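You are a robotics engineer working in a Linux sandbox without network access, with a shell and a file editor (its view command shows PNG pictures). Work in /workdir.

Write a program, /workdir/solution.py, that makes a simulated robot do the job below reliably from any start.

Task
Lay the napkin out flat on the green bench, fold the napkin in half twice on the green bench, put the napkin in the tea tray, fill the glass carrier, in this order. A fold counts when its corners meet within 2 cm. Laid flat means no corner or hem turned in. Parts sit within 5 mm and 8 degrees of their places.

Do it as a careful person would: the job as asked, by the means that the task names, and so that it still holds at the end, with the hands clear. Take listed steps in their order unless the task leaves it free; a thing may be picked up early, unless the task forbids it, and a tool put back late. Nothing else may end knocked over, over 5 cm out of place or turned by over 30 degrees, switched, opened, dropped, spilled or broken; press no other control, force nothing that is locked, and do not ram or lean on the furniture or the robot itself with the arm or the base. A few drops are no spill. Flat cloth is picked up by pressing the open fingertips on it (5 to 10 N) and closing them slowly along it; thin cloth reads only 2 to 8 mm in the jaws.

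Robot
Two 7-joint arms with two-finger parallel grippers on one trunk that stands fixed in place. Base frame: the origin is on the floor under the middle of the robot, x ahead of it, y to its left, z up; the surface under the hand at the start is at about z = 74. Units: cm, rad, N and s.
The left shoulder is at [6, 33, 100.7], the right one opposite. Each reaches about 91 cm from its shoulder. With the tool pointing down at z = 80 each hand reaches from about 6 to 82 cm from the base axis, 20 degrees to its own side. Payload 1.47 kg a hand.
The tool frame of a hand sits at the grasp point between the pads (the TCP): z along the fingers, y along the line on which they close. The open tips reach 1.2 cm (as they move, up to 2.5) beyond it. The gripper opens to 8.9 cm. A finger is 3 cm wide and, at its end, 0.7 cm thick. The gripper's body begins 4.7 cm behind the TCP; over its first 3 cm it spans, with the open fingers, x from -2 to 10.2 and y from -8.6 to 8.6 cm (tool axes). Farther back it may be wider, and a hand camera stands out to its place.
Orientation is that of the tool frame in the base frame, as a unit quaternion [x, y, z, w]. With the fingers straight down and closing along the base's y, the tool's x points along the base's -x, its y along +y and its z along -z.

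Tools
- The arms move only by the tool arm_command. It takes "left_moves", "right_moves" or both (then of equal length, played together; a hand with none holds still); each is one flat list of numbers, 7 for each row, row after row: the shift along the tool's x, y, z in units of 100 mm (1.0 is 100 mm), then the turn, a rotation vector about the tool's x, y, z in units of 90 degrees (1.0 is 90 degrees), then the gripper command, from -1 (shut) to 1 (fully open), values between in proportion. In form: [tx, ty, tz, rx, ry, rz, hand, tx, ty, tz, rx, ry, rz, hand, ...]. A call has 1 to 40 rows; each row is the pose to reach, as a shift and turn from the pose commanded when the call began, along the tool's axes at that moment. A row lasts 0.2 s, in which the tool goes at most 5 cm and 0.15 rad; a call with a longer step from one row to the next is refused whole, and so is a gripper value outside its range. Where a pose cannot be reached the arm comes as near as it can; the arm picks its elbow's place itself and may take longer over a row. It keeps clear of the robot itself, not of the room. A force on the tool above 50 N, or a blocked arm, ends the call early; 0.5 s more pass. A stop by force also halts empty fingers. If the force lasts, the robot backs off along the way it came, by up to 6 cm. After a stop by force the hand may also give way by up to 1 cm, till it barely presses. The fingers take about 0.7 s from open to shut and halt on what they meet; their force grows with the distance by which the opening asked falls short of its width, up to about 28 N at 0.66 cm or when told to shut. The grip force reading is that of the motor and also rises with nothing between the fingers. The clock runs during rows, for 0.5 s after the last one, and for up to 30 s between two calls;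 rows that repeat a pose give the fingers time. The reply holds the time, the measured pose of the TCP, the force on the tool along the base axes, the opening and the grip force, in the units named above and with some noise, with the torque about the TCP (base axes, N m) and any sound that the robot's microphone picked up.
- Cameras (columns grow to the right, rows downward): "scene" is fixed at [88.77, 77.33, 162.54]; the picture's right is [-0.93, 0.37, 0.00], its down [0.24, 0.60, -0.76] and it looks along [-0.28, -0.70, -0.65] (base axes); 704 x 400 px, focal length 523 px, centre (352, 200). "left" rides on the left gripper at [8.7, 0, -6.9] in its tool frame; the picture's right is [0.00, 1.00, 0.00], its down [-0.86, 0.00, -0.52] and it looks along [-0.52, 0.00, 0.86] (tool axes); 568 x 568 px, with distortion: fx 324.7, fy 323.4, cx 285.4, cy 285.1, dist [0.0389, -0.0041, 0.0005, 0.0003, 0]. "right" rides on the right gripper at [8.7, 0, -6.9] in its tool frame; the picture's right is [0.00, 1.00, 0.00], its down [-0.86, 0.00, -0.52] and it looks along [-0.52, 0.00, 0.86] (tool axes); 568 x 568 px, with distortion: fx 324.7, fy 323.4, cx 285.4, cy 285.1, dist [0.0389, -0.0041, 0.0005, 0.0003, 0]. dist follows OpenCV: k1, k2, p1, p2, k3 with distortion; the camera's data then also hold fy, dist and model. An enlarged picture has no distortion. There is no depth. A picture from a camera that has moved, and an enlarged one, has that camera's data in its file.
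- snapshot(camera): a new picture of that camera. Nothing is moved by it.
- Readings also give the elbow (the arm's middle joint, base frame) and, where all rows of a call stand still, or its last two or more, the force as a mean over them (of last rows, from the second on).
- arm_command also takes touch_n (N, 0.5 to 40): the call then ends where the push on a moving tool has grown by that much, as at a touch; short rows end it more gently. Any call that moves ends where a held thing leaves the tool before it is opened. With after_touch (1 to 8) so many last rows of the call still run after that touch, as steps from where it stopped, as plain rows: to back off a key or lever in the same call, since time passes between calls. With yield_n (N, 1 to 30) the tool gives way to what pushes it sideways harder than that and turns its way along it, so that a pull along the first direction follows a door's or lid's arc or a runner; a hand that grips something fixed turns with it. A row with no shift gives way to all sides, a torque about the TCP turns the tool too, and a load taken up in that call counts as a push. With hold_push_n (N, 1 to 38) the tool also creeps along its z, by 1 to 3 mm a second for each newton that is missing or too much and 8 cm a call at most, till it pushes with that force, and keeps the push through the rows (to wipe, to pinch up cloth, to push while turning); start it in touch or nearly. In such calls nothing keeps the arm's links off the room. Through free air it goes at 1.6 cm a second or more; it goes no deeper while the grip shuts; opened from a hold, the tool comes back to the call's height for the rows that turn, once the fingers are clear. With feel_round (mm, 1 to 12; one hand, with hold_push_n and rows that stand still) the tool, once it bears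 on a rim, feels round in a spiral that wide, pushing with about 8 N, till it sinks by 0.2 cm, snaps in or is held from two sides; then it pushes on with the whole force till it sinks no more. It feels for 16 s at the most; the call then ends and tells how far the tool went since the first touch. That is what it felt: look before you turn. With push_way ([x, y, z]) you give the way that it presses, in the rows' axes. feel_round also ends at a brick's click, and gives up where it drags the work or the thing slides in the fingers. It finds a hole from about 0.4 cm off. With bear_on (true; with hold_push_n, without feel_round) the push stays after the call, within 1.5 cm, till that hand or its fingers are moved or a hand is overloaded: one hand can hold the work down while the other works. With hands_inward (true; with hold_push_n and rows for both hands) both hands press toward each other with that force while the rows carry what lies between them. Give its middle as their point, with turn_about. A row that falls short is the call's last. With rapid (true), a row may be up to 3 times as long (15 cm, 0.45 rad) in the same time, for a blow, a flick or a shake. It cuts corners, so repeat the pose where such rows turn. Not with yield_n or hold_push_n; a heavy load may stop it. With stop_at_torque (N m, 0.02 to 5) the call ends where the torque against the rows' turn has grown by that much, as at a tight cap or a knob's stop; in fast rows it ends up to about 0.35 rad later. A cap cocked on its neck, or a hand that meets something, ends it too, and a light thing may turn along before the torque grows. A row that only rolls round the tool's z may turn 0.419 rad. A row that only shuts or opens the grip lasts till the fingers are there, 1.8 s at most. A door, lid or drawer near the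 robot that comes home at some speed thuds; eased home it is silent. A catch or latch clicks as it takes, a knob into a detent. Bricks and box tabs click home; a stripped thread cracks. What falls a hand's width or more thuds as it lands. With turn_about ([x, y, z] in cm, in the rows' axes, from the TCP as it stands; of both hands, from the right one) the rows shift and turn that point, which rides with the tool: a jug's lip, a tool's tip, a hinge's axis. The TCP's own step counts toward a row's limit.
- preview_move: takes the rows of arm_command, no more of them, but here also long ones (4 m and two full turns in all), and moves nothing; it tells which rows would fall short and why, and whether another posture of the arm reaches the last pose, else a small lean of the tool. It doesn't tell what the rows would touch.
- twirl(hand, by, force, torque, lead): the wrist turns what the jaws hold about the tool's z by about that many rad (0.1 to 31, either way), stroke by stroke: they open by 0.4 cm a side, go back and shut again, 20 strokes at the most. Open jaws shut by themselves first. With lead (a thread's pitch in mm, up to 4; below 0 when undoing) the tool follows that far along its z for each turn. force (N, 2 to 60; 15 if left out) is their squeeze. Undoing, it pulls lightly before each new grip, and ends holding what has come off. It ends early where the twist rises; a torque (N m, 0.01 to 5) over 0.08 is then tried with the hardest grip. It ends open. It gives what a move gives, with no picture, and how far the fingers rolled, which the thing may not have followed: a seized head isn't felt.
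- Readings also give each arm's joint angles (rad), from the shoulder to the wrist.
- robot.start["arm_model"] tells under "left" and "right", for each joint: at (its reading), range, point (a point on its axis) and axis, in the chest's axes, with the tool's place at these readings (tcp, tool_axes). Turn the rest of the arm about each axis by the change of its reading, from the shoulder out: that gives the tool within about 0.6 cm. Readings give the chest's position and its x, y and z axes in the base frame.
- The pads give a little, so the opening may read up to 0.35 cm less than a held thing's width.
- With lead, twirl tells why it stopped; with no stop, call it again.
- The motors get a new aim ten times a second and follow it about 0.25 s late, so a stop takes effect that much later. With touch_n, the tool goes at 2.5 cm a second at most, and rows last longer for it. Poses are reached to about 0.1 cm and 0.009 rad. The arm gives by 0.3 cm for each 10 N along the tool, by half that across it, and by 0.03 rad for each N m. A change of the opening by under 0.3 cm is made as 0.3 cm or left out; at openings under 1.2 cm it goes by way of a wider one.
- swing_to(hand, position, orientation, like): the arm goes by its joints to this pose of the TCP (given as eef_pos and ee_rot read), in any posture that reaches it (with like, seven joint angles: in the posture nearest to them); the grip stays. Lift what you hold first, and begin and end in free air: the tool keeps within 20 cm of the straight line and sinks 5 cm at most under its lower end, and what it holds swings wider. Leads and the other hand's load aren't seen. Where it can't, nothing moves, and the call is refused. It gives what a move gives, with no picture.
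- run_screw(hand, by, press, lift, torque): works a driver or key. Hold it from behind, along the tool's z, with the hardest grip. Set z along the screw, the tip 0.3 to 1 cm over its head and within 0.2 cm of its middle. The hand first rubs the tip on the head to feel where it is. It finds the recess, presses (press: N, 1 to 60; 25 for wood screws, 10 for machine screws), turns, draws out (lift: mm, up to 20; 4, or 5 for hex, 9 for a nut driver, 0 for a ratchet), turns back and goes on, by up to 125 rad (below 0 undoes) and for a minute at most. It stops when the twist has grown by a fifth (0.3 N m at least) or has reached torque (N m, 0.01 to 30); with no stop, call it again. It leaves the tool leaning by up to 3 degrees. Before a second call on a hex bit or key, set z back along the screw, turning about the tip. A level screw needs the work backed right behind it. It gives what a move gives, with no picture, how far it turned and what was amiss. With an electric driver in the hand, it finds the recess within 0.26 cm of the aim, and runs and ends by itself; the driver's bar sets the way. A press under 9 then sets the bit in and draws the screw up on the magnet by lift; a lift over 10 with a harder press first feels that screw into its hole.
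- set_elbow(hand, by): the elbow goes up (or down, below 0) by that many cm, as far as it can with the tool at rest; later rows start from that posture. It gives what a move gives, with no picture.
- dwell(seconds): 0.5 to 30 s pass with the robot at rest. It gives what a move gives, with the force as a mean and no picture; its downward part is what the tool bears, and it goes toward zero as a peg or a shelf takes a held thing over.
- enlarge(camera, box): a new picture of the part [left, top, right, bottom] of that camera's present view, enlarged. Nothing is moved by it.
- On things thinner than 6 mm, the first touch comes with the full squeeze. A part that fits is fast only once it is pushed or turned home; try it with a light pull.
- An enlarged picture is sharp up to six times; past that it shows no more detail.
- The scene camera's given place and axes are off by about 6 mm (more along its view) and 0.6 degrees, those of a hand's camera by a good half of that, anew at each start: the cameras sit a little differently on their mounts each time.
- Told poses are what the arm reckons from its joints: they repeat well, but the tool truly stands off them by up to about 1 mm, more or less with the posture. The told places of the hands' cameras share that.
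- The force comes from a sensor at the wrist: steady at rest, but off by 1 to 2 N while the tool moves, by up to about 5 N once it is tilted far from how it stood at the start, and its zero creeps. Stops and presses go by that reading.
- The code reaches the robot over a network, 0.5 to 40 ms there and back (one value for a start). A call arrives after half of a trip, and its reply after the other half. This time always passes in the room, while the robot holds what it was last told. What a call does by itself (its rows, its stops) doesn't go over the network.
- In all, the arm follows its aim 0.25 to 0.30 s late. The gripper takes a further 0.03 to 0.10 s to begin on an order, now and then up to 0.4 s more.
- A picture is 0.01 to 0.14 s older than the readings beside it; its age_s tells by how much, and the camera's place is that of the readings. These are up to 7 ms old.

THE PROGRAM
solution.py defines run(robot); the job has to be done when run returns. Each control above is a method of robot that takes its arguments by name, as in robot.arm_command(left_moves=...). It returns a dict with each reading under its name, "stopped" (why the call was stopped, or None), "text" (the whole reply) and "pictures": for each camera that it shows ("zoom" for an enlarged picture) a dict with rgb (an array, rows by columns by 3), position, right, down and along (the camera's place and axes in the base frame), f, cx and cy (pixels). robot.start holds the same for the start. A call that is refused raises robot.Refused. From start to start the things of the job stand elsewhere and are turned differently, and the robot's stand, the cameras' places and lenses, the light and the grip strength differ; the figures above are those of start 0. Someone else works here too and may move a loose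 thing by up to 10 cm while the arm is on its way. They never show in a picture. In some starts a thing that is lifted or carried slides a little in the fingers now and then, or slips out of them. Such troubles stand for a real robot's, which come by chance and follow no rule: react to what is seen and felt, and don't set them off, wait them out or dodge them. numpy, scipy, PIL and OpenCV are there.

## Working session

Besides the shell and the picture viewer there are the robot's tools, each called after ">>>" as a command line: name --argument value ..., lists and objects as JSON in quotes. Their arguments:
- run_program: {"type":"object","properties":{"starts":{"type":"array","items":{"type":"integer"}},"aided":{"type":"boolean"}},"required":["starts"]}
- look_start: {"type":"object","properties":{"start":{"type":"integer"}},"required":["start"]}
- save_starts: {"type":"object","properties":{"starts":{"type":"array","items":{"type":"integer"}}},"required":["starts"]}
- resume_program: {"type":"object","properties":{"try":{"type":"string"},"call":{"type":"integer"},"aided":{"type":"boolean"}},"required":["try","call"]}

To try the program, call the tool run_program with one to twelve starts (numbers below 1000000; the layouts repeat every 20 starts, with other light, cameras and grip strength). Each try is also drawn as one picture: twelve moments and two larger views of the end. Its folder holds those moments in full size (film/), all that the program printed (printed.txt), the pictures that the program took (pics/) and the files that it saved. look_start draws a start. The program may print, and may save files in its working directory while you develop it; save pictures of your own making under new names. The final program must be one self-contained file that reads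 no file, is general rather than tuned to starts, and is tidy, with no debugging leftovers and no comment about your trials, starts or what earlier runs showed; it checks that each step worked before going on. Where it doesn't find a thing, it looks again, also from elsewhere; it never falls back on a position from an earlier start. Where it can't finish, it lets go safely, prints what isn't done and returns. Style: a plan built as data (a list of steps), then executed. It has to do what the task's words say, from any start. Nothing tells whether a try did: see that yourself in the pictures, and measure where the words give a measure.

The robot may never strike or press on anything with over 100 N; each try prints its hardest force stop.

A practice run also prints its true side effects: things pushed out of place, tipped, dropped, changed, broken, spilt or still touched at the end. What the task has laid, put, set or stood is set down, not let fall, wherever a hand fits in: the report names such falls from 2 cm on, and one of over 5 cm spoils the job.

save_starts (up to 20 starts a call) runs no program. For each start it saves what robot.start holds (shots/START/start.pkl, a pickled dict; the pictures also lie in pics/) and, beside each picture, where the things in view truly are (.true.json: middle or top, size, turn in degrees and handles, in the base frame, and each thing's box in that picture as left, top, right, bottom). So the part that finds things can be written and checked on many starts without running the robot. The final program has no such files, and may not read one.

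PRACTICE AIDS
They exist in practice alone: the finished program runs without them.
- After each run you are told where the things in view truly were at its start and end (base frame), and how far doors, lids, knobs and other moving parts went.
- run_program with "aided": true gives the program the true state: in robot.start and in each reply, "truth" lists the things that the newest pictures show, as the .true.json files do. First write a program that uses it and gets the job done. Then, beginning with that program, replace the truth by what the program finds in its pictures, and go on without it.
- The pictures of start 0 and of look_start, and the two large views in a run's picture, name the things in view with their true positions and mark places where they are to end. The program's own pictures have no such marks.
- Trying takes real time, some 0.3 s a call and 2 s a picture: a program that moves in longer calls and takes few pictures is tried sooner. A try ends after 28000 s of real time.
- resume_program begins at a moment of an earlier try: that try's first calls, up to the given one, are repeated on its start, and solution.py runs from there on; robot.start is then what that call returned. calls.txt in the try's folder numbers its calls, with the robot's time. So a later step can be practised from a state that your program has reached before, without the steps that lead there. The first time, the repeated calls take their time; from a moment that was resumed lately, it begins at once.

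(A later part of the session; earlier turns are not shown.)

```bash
                    old=[u for u in DBG.setdefault('seen',[]) if u['name']==t['name']]
                    if t['name']!='napkin' and 'centre' in t and not any(norm(np.subtract(u['centre'],t['centre']))<0.7 for u in old):
                        if len(old)>=(4 if 'glass' == t['name'][-5:] else 1) and t['centre'][2]<81: trace('   MOVED',t['name'],t['centre'],t.get('tilt'),'call',DBG['call'])
                        DBG['seen'].append(t)
"""))
open('dev/x6.py','w').write('''import os
EXP=dict(stray=1.1)
def run(robot):
    v=int(os.getcwd().split('start')[-1]); robot=Spy(robot)
    arms=Arms(robot); bench=Bench(arms); loader=Loader(arms,bench); fresh=False
    for k in range(9):
        try:
            if not fresh: bench.survey(); fresh=True
            if len(bench.filled)==4: break
            loader.load_glass()
        except Failure as e:
            trace('FAIL',e); loader.give_up(); fresh=False
    v=bench.view('left',bench.carrier[:2],30,[180]); m=Map(v,bench.carrier[:2],14,BENCH+4,cell=.06); save(np.ascontiguousarray(m.rgb[:,:,::-1].clip(0,255).astype(np.uint8)),'end')
    C=[t for t in truth('glass carrier')][0]; R=ring_places(np.array([*C['centre'][:2],C['yaw']]))
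    trace('END',find_carrier(v,bench.carrier[:2],20),C['centre'],[(norm(R-t['centre'][:2]).min().round(2),t['centre'][2],t['tilt']) for t in truth('chai glass')])
''')
E
python3 dev/build.py dev dev/stock.py dev/x6.py; python3 - <<'E'
exec(open('/workdir/dev/mock.py').read())
for n in (0,4,6,7,9,14,19):
    r,arms,b=setup(n); l=Loader(arms,b); t=_time.time(); print(n,'runway',Folder(arms,b).runway(),b.tray)
    for k in range(4):
        h,g,ring,pick,place=l.choose(); print('  ',h,g,ring,pick.numbers[3:6].round(),place.numbers[3:6].round(),'%.1f %.1f'%(clearance(pick,b.posts(g)),clearance(place,b.posts())),'%.1fs'%(_time.time()-t))
        b.glasses=[o for o in b.glasses if o is not g]; b.filled.add(ring)
E
```

```text
1643 lines
0 runway (array([ 61.55, -35.53]), np.float64(-117.0), 32) [ 52.7 -52.9 -27. ]
   left [37.   4.2] 0 [215.  -0.  -0.] [215.  -0.  -0.] 2.4 0.6 0.7s
   left [46.2  1.4] 3 [124.  -0.   0.] [125.  -0.   0.] 3.0 0.6 0.9s
   left [38.1 15. ] 1 [301.   0.  -0.] [310.   0.  -0.] 4.2 0.6 1.1s
   left [46.2 10.1] 2 [36.  0.  0.] [38.  0.  0.] 2.9 0.6 1.2s
4 runway (array([ 50.74, -38.21]), np.float64(-96.0), 32) [ 48.7 -57.6  -6. ]
   left [33.7  9.2] 0 [181.  -0.  -0.] [184.  -0.  -0.] 3.1 0.6 0.4s
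   left [42.4  9.8] 3 [93. -0.  0.] [93. -0.  0.] 3.4 0.6 0.6s
   left [40.4  0.6] 1 [287.   0.  -0.] [281.   0.  -0.] 2.1 0.6 0.9s
   left [30.8 -2.6] 2 [11.  0.  0.] [9. 0. 0.] 16.3 0.6 1.0s
6 runway (array([ 46.41, -44.1 ]), np.float64(-80.0), 32) [ 49.8 -63.3  22. ]
   right [37.1  1.6] 3 [150.  -0.   0.] [150.  -0.   0.] 1.8 0.6 0.3s
   left [47.6 -5.1] 0 [240.  -0.  -0.] [241.  -0.  -0.] 2.0 0.6 0.6s
   right [38.9 -6.8] 2 [69.  0.  0.] [56.  0.  0.] 8.9 0.6 0.7s
   left [47.8  4.2] 1 [151.  -0.   0.] [152.  -0.   0.] 1.9 0.4 0.8s
7 runway (array([ 47.47, -40.96]), np.float64(-106.0), 32) [ 42.1 -59.7 -16. ]
   left [27.3  3.4] 0 [216.  -0.  -0.] [216.  -0.  -0.] 2.5 0.6 0.4s
   left [35.8  3. ] 3 [129.  -0.   0.] [125.  -0.   0.] 3.4 0.6 0.6s
   left [36.2 -7.3] 1 [145.  -0.   0.] [141.  -0.   0.] 2.5 0.4 0.7s
   left [27.9 -7.4] 2 [40.  0.  0.] [37.  0.  0.] 13.1 0.6 0.8s
9 runway (array([ 40.74, -34.95]), np.float64(-86.0), 30) [ 42.1 -54.4   1. ]
   left [29.4 10.1] 3 [178.  -0.   0.] [178.  -0.   0.] 3.3 0.6 0.4s
   left [37.6  7.6] 0 [267.  -0.  -0.] [265.  -0.  -0.] 2.3 0.6 0.7s
   left [25.8 -1.6] 2 [78.  0.  0.] [75.  0.  0.] 2.5 0.6 0.8s
   left [36.7  0.2] 1 [163.  -0.   0.] [162.  -0.   0.] 3.4 0.4 0.9s
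14 runway (array([ 38.98, -40.88]), np.float64(-76.0), 30) [ 43.7 -59.8  14. ]
   left [39.3  4.5] 0 [205.  -0.  -0.] [203.  -0.  -0.] 2.8 0.6 0.4s
   right [30.   5.5] 3 [124.  -0.   0.] [120.  -0.   0.] 5.7 0.6 0.5s
   left [29.4 -7.1] 1 [234.  -0.  -0.] [296.   0.  -0.] 1.5 0.6 0.7s
   right [37.  -5.5] 2 [204.  -0.  -0.] [209.  -0.  -0.] 3.0 0.4 0.8s
19 runway (array([ 46.54, -45.25]), np.float64(-86.0), 32) [ 47.9 -64.7   4. ]
   right [41.  -8.6] 3 [149.  -0.   0.] [153.  -0.   0.] 1.6 0.6 0.3s
   left [40.1  0.1] 0 [238.  -0.  -0.] [238.  -0.  -0.] 1.6 0.6 0.7s
   right [31.9 -6.6] 2 [76.  0.  0.] [59.  0.  0.] 6.1 0.6 0.8s
   left [31.7  4.1] 1 [150.  -0.   0.] [149.  -0.   0.] 10.5 0.4 0.9s
```

```bash
cd /workdir && ls parts dev && wc -l parts/*.py && cat parts/p1_geometry.py parts/p2_view.py
```

```text
dev:
build.py
chain.py
dbg.py
draw.py
e1.py
e2.py
e3.py
e4.py
e5.py
e6.py
e7.py
last.sh
load.py
mock.py
mont.py
opt.py
opt2.py
room.py
sheet.py
short.py
stock.py
t1.py
t2.py
t3.py
t4.py
t5.py
vx.py
x1.py
x2.py
x3.py
x4.py
x5.py
x6.py
xl.py
xlib.py
xm.py

parts:
p1_geometry.py
p2_view.py
p3_cloth.py
p4_things.py
p5_arms.py
p6_bench.py
p7_pinch.py
p8_napkin.py
p9_fold.py
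pa_glasses.py
   84 parts/p1_geometry.py
   90 parts/p2_view.py
  178 parts/p3_cloth.py
  155 parts/p4_things.py
  266 parts/p5_arms.py
  168 parts/p6_bench.py
  130 parts/p7_pinch.py
  259 parts/p8_napkin.py
  109 parts/p9_fold.py
  116 parts/pa_glasses.py
 1555 total
"""Lay a napkin flat, fold it twice, put it in the tea tray and fill the glass carrier.

Lengths are in cm and angles in degrees, all in the robot's base frame.
"""
import itertools
import math
from dataclasses import dataclass, replace
from functools import cached_property

import cv2
import numpy as np
from scipy import ndimage, optimize
from scipy.interpolate import RBFInterpolator
from scipy.spatial import cKDTree
from scipy.spatial.transform import Rotation

# ---------------------------------------------------------------- sizes
BENCH = 74.0                        # height of the bench top
NAPKIN = 33.5                       # side of the napkin
CHECK, STRIPE = 3.35, 0.92          # period of its checks, width of a stripe
TRAY_HALF, TRAY_BASE, TRAY_ROUND = 12.4, 12.0, 1.8      # half widths, corner radius
TRAY_RIM, TRAY_FLOOR = BENCH + 2.2, BENCH + 0.4
GLASS_RADIUS, GLASS_RIM = 2.7, BENCH + 8.0
RING_RADIUS, RING_OFFSET, RING_HEIGHT = 2.76, 5.2, BENCH + 4.55
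WIRE, FLOOR_RADIUS, HANDLE_TOP = 0.16, 3.0, BENCH + 13.3

SHOULDER = {"left": np.array([6.0, 33.0, 100.7]), "right": np.array([6.0, -33.0, 100.7])}
HANDS = tuple(SHOULDER)
CLEAR = BENCH + 20.0                # a hand travels over everything at this height
OPEN = 8.9                          # widest opening of the jaws
CAMERA = np.array([8.7, 0.0, -6.9])  # place of a hand's camera in its tool frame


class Failure(Exception):
    """A step could not be done."""


# ---------------------------------------------------------------- geometry
def unit(angle):
    """Unit vector(s) in the plane of the bench."""
    return np.stack([np.cos(np.radians(angle)), np.sin(np.radians(angle))], -1)


def heading(vector):
    return np.degrees(np.arctan2(vector[..., 1], vector[..., 0]))


def norm(vector):
    return np.linalg.norm(vector, axis=-1)


def wrap(angle, period=360.0):
    return (angle + period / 2) % period - period / 2


def turned(vector, angle):
    return norm(vector) * unit(heading(vector) + angle)


def between(start, goal, share):
    return start + share * (goal - start)


def at_height(xy, z):
    xy = np.asarray(xy, float)
    return np.concatenate([xy, np.broadcast_to(z, xy.shape[:-1])[..., None]], -1)


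def crossing(point_a, way_a, point_b, way_b):
    """Where two lines in the plane meet."""
    return point_a + way_a * np.linalg.solve(np.array([way_a, -way_b]).T, point_b - point_a)[0]


def square(centre, turn, half):
    """Corners of a square: near left, near right, far right, far left at turn 0."""
    return centre + half * math.sqrt(2) * unit(turn + np.array([135.0, 225.0, 315.0, 45.0]))


def square_distance(xy, centre, turn, half):
    """Signed distance of points from a square's outline, below 0 inside."""
    local = np.abs((xy - centre) @ unit(turn + np.array([0.0, 90.0])).T) - half
    return norm(np.maximum(local, 0)) + np.minimum(local.max(-1), 0)


# ---------------------------------------------------------------- pictures
class View:
    """A picture and its camera; mount is the camera's error (shift in cm, turn in degrees)."""

    def __init__(self, picture, mount=np.zeros(6)):
        self.picture = picture
        told = np.array([picture["right"], picture["down"], picture["along"]], float)
        self.place = np.array(picture["position"], float) + mount[:3] @ told
        self.axes = Rotation.from_rotvec(mount[3:], degrees=True).as_matrix() @ told

    def pixels(self, points):
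        """Where points of the room show in the picture (column, row)."""
        picture = self.picture
        local = (points - self.place) @ self.axes.T
        depth = np.maximum(local[..., 2], 0.1)
        x, y = local[..., 0] / depth, local[..., 1] / depth
        if picture.get("dist") is not None:
            k1, k2, p1, p2, k3 = picture["dist"]
            r2 = np.minimum(x * x + y * y, 3.0)
            gain = 1 + r2 * (k1 + r2 * (k2 + r2 * k3))
            x, y = (x * gain + 2 * p1 * x * y + p2 * (r2 + 2 * x * x),
                    y * gain + p1 * (r2 + 2 * y * y) + 2 * p2 * x * y)
        return np.stack([x * picture["f"] + picture["cx"],
                         y * picture.get("fy", picture["f"]) + picture["cy"]], -1)


class Map:
    """A view redrawn as seen from straight above, true to scale at one height."""

    def __init__(self, view, centre, half, z=BENCH, cell=0.1):
        self.view, self.z, self.cell = view, z, cell
        self.origin = np.asarray(centre, float) - half
        steps = np.arange(0, 2 * half, cell)
        self.grid = self.origin + np.stack(np.meshgrid(steps, steps), -1)
        pixels = view.pixels(at_height(self.grid, z)).astype(np.float32)
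        rgb = view.picture["rgb"].astype(np.float32)
        self.seen = ((pixels > 1) & (pixels < np.array(rgb.shape[1::-1]) - 2)).all(-1)
        rgb = cv2.remap(cv2.GaussianBlur(rgb, (0, 0), 0.6), pixels[..., 0], pixels[..., 1],
                        cv2.INTER_LINEAR, borderMode=cv2.BORDER_REPLICATE)
        self.rgb = rgb  # DBG
        logs = np.log(rgb + 4)
        red, blue = logs[..., 0] - logs[..., 1], logs[..., 2] - logs[..., 1]
        green = self.seen & (0.65 * red + 0.35 * blue < -0.04) & (blue < 0.12) & (rgb[..., 1] > 50)
        if green.mean() < 0.01:
            green = np.ones_like(green)
        # Colours are taken relative to the bench, which cancels the light and the colour cast.
        self.red, self.blue = red - np.median(red[green]), blue - np.median(blue[green])
        self.pale = 0.65 * self.red + 0.35 * self.blue      # the same in sun and in shade
        self.light = logs[..., 1] - np.median(logs[..., 1][green])

    def sample(self, image, xy):
        index = np.moveaxis((np.asarray(xy) - self.origin) / self.cell, -1, 0)[::-1]
        return ndimage.map_coordinates(image, index, np.float32, order=1, mode="nearest")

    def lifted(self, xy, z):
        """Where points at height z show in this map, and by what factor they are enlarged."""
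        eye = self.view.place
        scale = (eye[2] - self.z) / (eye[2] - z)
        return eye[:2] + (xy - eye[:2]) * scale, scale

    def blur(self, image, size):
        return cv2.GaussianBlur(image.astype(np.float32), (0, 0), size / self.cell)

    def distance(self, mask):
        """Distance of every cell from the mask."""
        return cv2.distanceTransform((~mask).astype(np.uint8), cv2.DIST_L2, 5) * self.cell

    def outline(self, mask):
        """The outer edge of a mask, anticlockwise, with a point every millimetre."""
        contours, _ = cv2.findContours(mask.astype(np.uint8), cv2.RETR_EXTERNAL,
                                       cv2.CHAIN_APPROX_NONE)
        contour = max(contours, key=cv2.contourArea)
        if cv2.contourArea(contour, oriented=True) < 0:
            contour = contour[::-1]
        points = ndimage.gaussian_filter1d(contour[:, 0] * self.cell, 1.2, axis=0, mode="wrap")
        points = np.vstack([points, points[:1]]) + self.origin
        length = np.r_[0, np.cumsum(norm(np.diff(points, axis=0)))]
        even = np.arange(0, length[-1], 0.1)
        return np.stack([np.interp(even, length, column) for column in points.T], -1)


def largest_patch(mask, weight):
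    """The connected part of the mask that holds the most weight, with its holes filled."""
    labels, count = ndimage.label(mask)
    if count == 0:
        return mask
    sums = ndimage.sum(weight, labels, np.arange(1, count + 1))
    return ndimage.binary_fill_holes(labels == 1 + np.argmax(sums))
```

```bash
cd /workdir && cat parts/p5_arms.py parts/p6_bench.py
```

```text
# ---------------------------------------------------------------- poses of a hand
@dataclass(frozen=True)
class Pose:
    """A hand's pose. The jaws close across yaw; lean is the way the fingers point off the vertical."""
    x: float
    y: float
    z: float
    yaw: float = 90.0
    lean_x: float = 0.0
    lean_y: float = 0.0
    grip: float = OPEN

    @property
    def xy(self):
        return np.array([self.x, self.y])

    @property
    def place(self):
        return np.array([self.x, self.y, self.z])

    @property
    def lean(self):
        return np.array([self.lean_x, self.lean_y])

    @cached_property
    def axes(self):
        tilt = cv2.Rodrigues(np.radians([self.lean_y, -self.lean_x, 0.0]))[0]
        cos, sin = unit(self.yaw)
        return tilt @ np.array([[-cos, -sin, 0], [-sin, cos, 0], [0, 0, -1]])

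    @property
    def tip(self):
        """The point between the fingertips."""
        return self.place + tip_length(self.grip) * self.axes[:, 2]

    @property
    def numbers(self):
        return np.array([self.x, self.y, self.z, self.yaw, self.lean_x, self.lean_y, self.grip])

    def but(self, xy=None, lean=None, **changes):
        if xy is not None:
            changes.update(x=xy[0], y=xy[1])
        if lean is not None:
            changes.update(lean_x=lean[0], lean_y=lean[1])
        return replace(self, **changes)

    def over(self, height, surface=BENCH):
        """The same pose with the lowest point of the fingertips that high over a surface."""
        down = np.abs(self.axes[2])
        return self.but(z=surface + height + down @ [1.0, self.grip / 2 + 0.5, tip_length(self.grip)])

    def tip_at(self, xy):
        """The same pose with the point between the fingertips over xy."""
        return self.but(xy=xy - tip_length(self.grip) * self.axes[:2, 2])


def tip_length(grip):
    """How far the fingertips reach beyond the TCP."""
    return np.interp(grip, (0, 2, 4.5, 6, 7.5, OPEN), (2.55, 2.55, 2.4, 2.15, 1.75, 1.2))


def wrist_of(hand, pose):
    along = pose.axes[:, 2]
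    flange = pose.place - 24.7 * along
    across = SHOULDER[hand] - flange
    across = across - (across @ along) * along
    return flange + 7.6 * across / norm(across)


def bearing(hand, xy):
    return heading(xy - SHOULDER[hand][:2])


def elbow_of(hand, wrist):
    """The place of the elbow when it stands straight up between shoulder and wrist."""
    span = norm(wrist - SHOULDER[hand])
    way = (wrist - SHOULDER[hand]) / span
    up = np.array([0, 0, 1.0]) - way[2] * way
    along = np.clip((span ** 2 + 29.8 ** 2 - 35.1 ** 2) / (2 * span), -29.8, 29.8)
    return SHOULDER[hand] + along * way + math.sqrt(29.8 ** 2 - along ** 2) * up / norm(up)


def within_reach(hand, pose):
    """Whether the arm takes this pose, with the wrist bent and the last joint inside its range."""
    wrist = wrist_of(hand, pose)
    forearm = wrist - elbow_of(hand, wrist)
    return (14 < norm(wrist - SHOULDER[hand]) < 62.7 and forearm @ pose.axes[:, 2] < 0.9 * norm(forearm)
            and norm((wrist - SHOULDER[hand])[:2]) > 10 and norm(pose.xy - SHOULDER[hand][:2]) > 24
            and 22 < pose.yaw - bearing(hand, pose.xy) < 338)


def leant_to_reach(hand, pose):
    """The pose with as much outward lean added as the arm needs to reach it."""
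    for extra in range(0, 60, 2):
        leant = pose.but(lean=pose.lean + extra * unit(bearing(hand, pose.xy)))
        if norm(wrist_of(hand, leant) - SHOULDER[hand]) < 61.5 or norm(leant.lean) > 52:
            break
    return leant


def tips_pose(hand, xy, height, yaw, grip=0.0, lean=(0, 0)):
    """The pose that has the fingertips this high over xy, leaning outward if the reach asks for it."""
    for extra in range(0, 60, 2):
        pose = Pose(0, 0, 0, yaw, *(lean + extra * unit(bearing(hand, xy))), grip).over(height).tip_at(xy)
        if norm(wrist_of(hand, pose) - SHOULDER[hand]) < 61.5 or norm(pose.lean) > 52:
            break
    return pose


def hand_points(pose):
    """Points that fill the shape of the fingers, the gripper and its camera."""
    half, tip = pose.grip / 2, tip_length(pose.grip)
    flare = 5.0 + 0.8 * half
    boxes = [((-2.3, 2.3), (-flare, flare), (-8, -4.4)), ((-3.7, 3.7), (-5.2, 5.2), (-15, -8)),
             ((-5.6, -3.7), (-2.5, 2.5), (-12, -7.7)), ((7.4, 10.9), (-1.5, 1.5), (-10, -6.3)),
             ((3.7, 9), (0, 0), (-12, -12))]
    for side in (-1, 1):
        boxes += [((-1.5, 1.5), (side * half, side * (half + 0.7)), (tip - 0.8, tip)),
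                  ((-1.5, 1.5), (side * half, side * (half + 1.4)), (-1.5, tip - 0.8)),
                  ((-1.8, 1.8), (side * half, side * (half + 3.0)), (-4.4, -2.5))]
    points = [np.stack(np.meshgrid(*[np.linspace(a, b, 1 + math.ceil(abs(b - a) / 1.6)) for a, b in box]), -1)
              for box in boxes]
    return pose.place + np.vstack([box.reshape(-1, 3) for box in points]) @ pose.axes.T


def arm_points(hand, pose):
    """Points along the middle of the wrist and the forearm, with the elbow up."""
    wrist = wrist_of(hand, pose)
    stem = pose.place - np.arange(16, 29, 3)[:, None] * pose.axes[:, 2]
    return np.vstack([stem, np.linspace(wrist, elbow_of(hand, wrist), 12)])


def gap_between(poses):
    """The least distance between the two arms."""
    parts = [[(hand_points(poses[hand]), 0.3), (arm_points(hand, poses[hand]), 5.0)] for hand in HANDS]
    return min(cKDTree(a).query(b)[0].min() - ra - rb for (a, ra), (b, rb) in itertools.product(*parts))


def clearance(pose, posts):
    """The least distance of a hand from upright cylinders, given as rows (x, y, radius, top)."""
    points = hand_points(pose)[:, None]
    beside, above = norm(points[..., :2] - posts[:, :2]) - posts[:, 2], points[..., 2] - posts[:, 3]
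    outside = np.hypot(np.maximum(beside, 0), np.maximum(above, 0))
    return (outside + np.minimum(np.maximum(beside, above), 0)).min(initial=99.0)


# ---------------------------------------------------------------- moving the arms
class Arms:
    """Moves both arms through poses and keeps their newest readings."""

    def __init__(self, robot):
        self.robot, self.reading = robot, robot.start
        self.grip = {hand: self.width(hand) if robot.start[hand + "_gripper_force"] < 8 else 0.0
                     for hand in HANDS}
        self.mounts = {hand: np.zeros(6) for hand in HANDS}

    def width(self, hand):
        return self.reading[hand + "_gripper_width"]

    def holds(self, hand):
        """Whether a hand is shut on something."""
        return self.grip[hand] == 0 and self.width(hand) > 0.07

    def force(self, hand):
        return np.array(self.reading[hand + "_wrist_force"])

    def pose(self, hand):
        place = np.array(self.reading[hand + "_eef_pos"], float)
        axes = Rotation.from_quat(self.reading[hand + "_ee_rot"]).as_matrix()
        lean = axes[:2, 2] / np.sinc(np.arccos(np.clip(-axes[2, 2], -1, 1)) / np.pi) * 180 / np.pi
        yaw = -heading((Pose(0, 0, 0, 0, *lean).axes.T @ axes)[:2, 0])
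        roll = np.degrees(self.reading[hand + "_joint angles"][6]) * (1 if hand == "left" else -1)
        rough = bearing(hand, place[:2]) + 180 + roll
        return Pose(*place, rough + wrap(yaw - rough), *lean, self.grip[hand])

    def look(self, hand):
        return View(self.robot.snapshot(camera=hand)["pictures"][hand], self.mounts[hand])

    def move(self, *stops, step=4.5, fast=False, **options):
        """Go through stops, each a dict of poses by hand, with "step" for its own cm per row.

        Returns why the move was stopped, or None.
        """
        now = {hand: self.pose(hand).numbers for hand in HANDS if any(hand in stop for stop in stops)}
        rows = []
        for stop in stops:
            goal = {hand: stop[hand].numbers if hand in stop else now[hand] for hand in now}
            count = stop.get("rows", 1)
            for hand in now:
                change = goal[hand] - now[hand]
                count = max(count, math.ceil(norm(change[:3]) / stop.get("step", 9.0 if fast else step)),
                            math.ceil(norm(change[3:6]) / (20 if fast else 7.5)))
            rows += [{hand: Pose(*(now[hand] + (goal[hand] - now[hand]) * (k + 1) / count)) for hand in now}
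                     for k in range(count)]
            now = goal
        while rows:
            count = 1
            while count < min(len(rows), 40) and all(
                    np.abs(pose.numbers - rows[0][hand].numbers)[3:6].sum() < 150
                    for hand, pose in rows[count].items()):
                count += 1
            part, rows = rows[:count], rows[count:]
            moves = {hand + "_moves": [number for row in part for number in self.row(hand, row[hand])]
                     for hand in now}
            try:
                self.reading = self.robot.arm_command(**moves, **options, **({"rapid": True} if fast else {}))
            except self.robot.Refused as refusal:
                trace("refused", refusal)  # DBG
                return str(refusal)
            trace_move(self, part[-1])  # DBG
            self.grip.update({hand: pose.grip for hand, pose in part[-1].items()})
            if self.reading["stopped"]:
                return self.reading["stopped"]
            if "out of reach" in self.reading["text"]:
                return "out of reach"
        return None

    def row(self, hand, goal):
        """A pose as a row of arm_command."""
        now = self.pose(hand)
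        turn = Rotation.from_matrix(now.axes.T @ goal.axes).as_rotvec()
        numbers = [*((goal.place - now.place) @ now.axes / 10), *(turn / (np.pi / 2)),
                   np.clip(2 * goal.grip / OPEN - 1, -1, 1)]
        return [float(number) for number in numbers]

    def arrived(self, poses, slack=0.5):
        return all(norm(self.pose(hand).place - pose.place) < slack
                   and norm((self.pose(hand).numbers - pose.numbers)[3:6]) < 4 for hand, pose in poses.items())

    def untwist(self, hand):
        """Swing an arm whose joints have drifted back to the posture with the elbow straight up."""
        joints = self.reading[hand + "_joint angles"]
        if abs(joints[2]) < 0.7 and abs(joints[4]) < 1.4 and joints[5] > 0:
            return
        pose, side = self.pose(hand), 1 if hand == "left" else -1
        way = bearing(hand, pose.xy)
        pose = pose.but(z=max(pose.z, CLEAR + 4), yaw=np.clip(pose.yaw, way + 40, way + 320))
        pose = leant_to_reach(hand, pose)
        like = np.radians([-side * way, 0, 0, 120, 0, 70, side * (pose.yaw - way - 180)])
        try:
            self.reading = self.robot.swing_to(hand=hand, position=pose.place.tolist(), like=like.tolist(),
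                                               orientation=Rotation.from_matrix(pose.axes).as_quat().tolist())
            trace_move(self, {hand: pose})  # DBG
        except self.robot.Refused as refusal:
            trace("refused swing", refusal)  # DBG
            return

    def travel(self, poses):
        """Take empty hands to poses, over everything on the bench. Returns whether they got there."""
        for _ in range(2):
            low = {hand: self.pose(hand) for hand in poses if self.pose(hand).z < CLEAR - 0.5}
            if low:
                self.move({hand: leant_to_reach(hand, pose.but(z=CLEAR)) for hand, pose in low.items()},
                          fast=True)
            for hand in poses:
                self.untwist(hand)
            stops = [poses]
            if any(pose.z < CLEAR for pose in poses.values()):
                high = {hand: leant_to_reach(hand, pose.but(z=max(pose.z, CLEAR)))
                        for hand, pose in poses.items()}
                stops = [high, high, {**poses, "step": 5.0}]
            if self.move(*stops, fast=True) is None and self.arrived(poses):
                return True
        return False


# ---------------------------------------------------------------- what stands where
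class Bench:
    """Finds the things on the bench and remembers where they were last seen."""

    def __init__(self, arms):
        self.arms = arms
        self.napkin = self.tray = self.carrier = None
        self.glasses = []           # those that stand on the bench
        self.filled = set()         # the rings of the carrier that hold one
        self.front = 0.0            # x of the bench's front edge

    def posts(self, without=None):
        """Everything that a hand must keep clear of, as upright cylinders."""
        posts = [(*glass, GLASS_RADIUS, GLASS_RIM) for glass in self.glasses if glass is not without]
        posts += [(*ring, FLOOR_RADIUS, RING_HEIGHT + WIRE) for ring in ring_places(self.carrier)]
        posts += [(*ring_places(self.carrier)[ring], GLASS_RADIUS, GLASS_RIM + SEAT) for ring in self.filled]
        posts.append((*self.carrier[:2], 2.2, HANDLE_TOP))
        corners = square(self.tray[:2], self.tray[2], TRAY_HALF - 0.4)
        for a, b in zip(corners, np.roll(corners, 1, 0)):
            posts += [(*point, 0.55, TRAY_RIM) for point in np.linspace(a, b, 26)[1:-1]]
        return np.array(posts)

    def park(self, hand):
        """A pose to the side, out of the other hand's way."""
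        side = 1 if hand == "left" else -1
        yaw = np.clip(self.arms.pose(hand).yaw, 60, 270)
        return Pose(38, self.napkin[1] + side * 36, CLEAR + 8, yaw, grip=self.arms.grip[hand])

    def view_pose(self, hand, centre, height, yaw):
        """The pose, if any, that has the camera this high over a place and the fingers beside it."""
        for tilt in (16, 22, 10, 4):
            pose = Pose(0, 0, 0, yaw, *(-tilt * unit(yaw)))
            eye = at_height(centre + 0.01 * height * (tilt - 16) * unit(yaw), BENCH + height)
            pose = Pose(*(eye - pose.axes @ CAMERA), yaw, *pose.lean)
            if within_reach(hand, pose):
                return pose
        return None

    def view(self, hand, centre, height, yaws):
        """Look down on a place, from the first of the yaws that the arm reaches, else from nearer."""
        other = HANDS[hand == "left"]
        for back, yaw in itertools.product(range(0, 30, 3), yaws):
            pose = self.view_pose(hand, centre - back * unit(bearing(hand, centre)), height, yaw)
            if pose is None:
                continue
            poses = {hand: pose.but(grip=0.0) if self.arms.holds(hand) else pose}
            crowded = gap_between({hand: pose, other: self.arms.pose(other)}) < 6
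            if self.arms.holds(other):
                if crowded:
                    continue
            elif crowded or norm(self.arms.pose(other).xy - centre) < 30:
                poses[other] = self.park(other)
            if self.arms.travel(poses):
                return self.arms.look(hand)
        raise Failure("no view of the bench could be reached")

    def handy_yaws(self, hand, yaws=(90, 180, 270)):
        return sorted(yaws, key=lambda yaw: abs(yaw - self.arms.pose(hand).yaw))

    def survey(self):
        """Find everything from several sides, and from that the errors of the hands' cameras."""
        scene = View(self.arms.robot.start["pictures"]["scene"])
        middle = np.array([50.0, -15.0])
        cloth = Cloth(Map(scene, middle, 45, BENCH + 2, cell=0.25))
        self.napkin = cloth.centre if cloth.found else middle
        tray, carrier = find_tray(scene, middle, 70), find_carrier(scene, middle, 45)
        tray = self.napkin - (0, 30) if tray is None else tray[:2]
        carrier = self.napkin + (0, 30) if carrier is None else carrier[:2]
        trace("scene", self.napkin, tray, carrier)  # DBG
        beside = carrier - (9, 0)
        tour = [("left", beside, 36, 45), ("left", carrier, 24, 150), ("left", beside, 36, 260)]
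        turns = self.handy_yaws("right", (70, 270))
        tour += [("right", tray, 42, turns[0]), ("right", (tray + self.napkin) / 2, 30, 180),
                 ("right", self.napkin + (0, 6), 45, turns[1])]
        search = [("left", np.array([x, y]), 45, 180) for x, y in ((40, 10), (58, 20), (58, 0))]
        search += [("right", np.array([x, y]), 45, 180) for x, y in ((45, -55), (58, -35), (45, -15))]
        views = []
        for count, (hand, centre, height, yaw) in enumerate(tour + search, 1):
            views.append((hand, self.view(hand, centre, height, [yaw, 180])))
            if count >= len(tour) and self.take_stock(views):
                return
        raise Failure("the tray, the carrier or the glasses were not found")

    def take_stock(self, views):
        """Calibrate the cameras on these views and note what they show. True if nothing is missing."""
        self.arms.mounts = calibrate([(hand, view, landmarks(view, view.place[:2])) for hand, view in views])
        views = [View(view.picture, self.arms.mounts[hand]) for hand, view in views]
        trays, carriers = ([pose for view in views if (pose := find(view, view.place[:2], 35)) is not None]
                           for find in (find_tray, find_carrier))
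        if not trays or not carriers:
            return False
        if any(norm(pose[:2] - poses[0][:2]) > 2 for poses in (trays, carriers) for pose in poses):
            raise Failure("things were moved while they were looked at")
        self.tray = trays[0]
        self.note_carrier(carriers[0])
        seen = np.reshape([glass for view in views for glass in find_glasses(view, view.place[:2], 35)
                           if norm(glass - ring_places(self.carrier)).min() > 4.5], (-1, 2))
        self.glasses = []
        for glass in seen:
            same = seen[norm(seen - glass) < 1]
            if len(same) > 1 and all(norm(glass - known) > 4 for known in self.glasses):
                self.glasses.append(same.mean(0))
        for view in views:
            chart = Map(view, view.place[:2], 40, cell=0.5)
            green = ndimage.binary_opening(bare_bench(chart), iterations=2)
            if green.any():
                self.front = min(self.front or 99.0, chart.grid[largest_patch(green, green)][:, 0].min())
        trace("stock", self.arms.mounts, "rms %.3f" % calibrate.rms, self.tray, self.carrier, self.glasses, self.front)  # DBG
        return len(self.glasses) + len(self.filled) >= 4

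    def note_carrier(self, pose):
        """Note the carrier's pose, with its rings numbered as before. Returns whether it has stayed put."""
        old = pose if self.carrier is None else self.carrier
        self.carrier = np.array([*pose[:2], old[2] + wrap(pose[2] - old[2], 90)])
        return norm(ring_places(self.carrier) - ring_places(old)).max() < 2

    def shows_change(self, view):
        """Whether a view shows the tray, the carrier or a glass away from where it was noted."""
        near = view.place[:2]
        known = np.vstack([*self.glasses, ring_places(self.carrier)])
        poses = ((find_tray(view, near), self.tray), (find_carrier(view, near, 35), self.carrier))
        trace("   check", poses[0][0], poses[1][0], [norm(glass - known).min().round(1) for glass in find_glasses(view, near, 35)])  # DBG
        return (any(pose is not None and norm(pose[:2] - old[:2]) > 1.5 for pose, old in poses)
                or any(norm(glass - known).min() > 2 for glass in find_glasses(view, near, 35)))

    def see_napkin(self, hand="right", whole=True, height=45.0, z=BENCH + 0.2):
        """The napkin as seen from above, whole if it can be."""
        best = None
        for attempt, shift in enumerate([(0, 0), (0, 0), (8, 0), (-8, 0), (0, -20), (0, 20)]):
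            order = np.roll(self.handy_yaws(hand), -attempt)
            view = self.view(hand, self.napkin + shift, height + 3 * min(attempt, 2), order)
            cloth = Cloth(Map(view, view.place[:2], 40, z, cell=0.2))
            if cloth.found:
                self.napkin = (cloth.outline.min(0) + cloth.outline.max(0)) / 2
                cloth = Cloth(Map(view, self.napkin, 28, z), self.front + 1.5)
                trace_cloth(cloth)  # DBG
                if cloth.found and (cloth.whole or not whole):
                    return cloth
                if cloth.found and best is not None:
                    return max(best, cloth, key=lambda seen: seen.area)
                best = cloth if cloth.found else None
        raise Failure("the napkin was not found")

    def see_both_ways(self, height=42.0, z=BENCH + 0.2):
        """The napkin from above with the hand turned two opposite ways, so that the camera's errors cancel."""
        views = [self.view("right", self.napkin, height, [yaw]) for yaw in self.handy_yaws("right", (90, 270))]
        cloths = [Cloth(Map(view, self.napkin, 26, z), self.front + 1.5) for view in views]
        if not all(cloth.found for cloth in cloths):
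            raise Failure("the napkin is no longer where it lay")
        for cloth in cloths: trace_cloth(cloth, "both")  # DBG
        return cloths

    def free_spot(self):
        """The centre and turn at which the flat napkin has most room and is well in reach."""
        posts = self.posts()
        nearest = max(32.0, self.front + 3.0) + NAPKIN / 2
        margins = posts[:, 2] + 0.8 * (posts[:, 3] > TRAY_RIM)

        def merit(spot):
            room = (square_distance(posts[:, :2], spot[:2], spot[2], NAPKIN / 2) - margins).min()
            return min(room, 2 + 0.2 * (room - 2)) - 0.1 * (spot[0] - nearest) - 0.04 * abs(spot[2])

        spots = itertools.product(nearest + np.arange(0, 4, 1.5),
                                  np.arange(self.tray[1] + 24, self.tray[1] + 48, 0.25), range(-10, 11, 2))
        spot = max(map(np.array, spots), key=merit)
        return spot[:2], spot[2]
```

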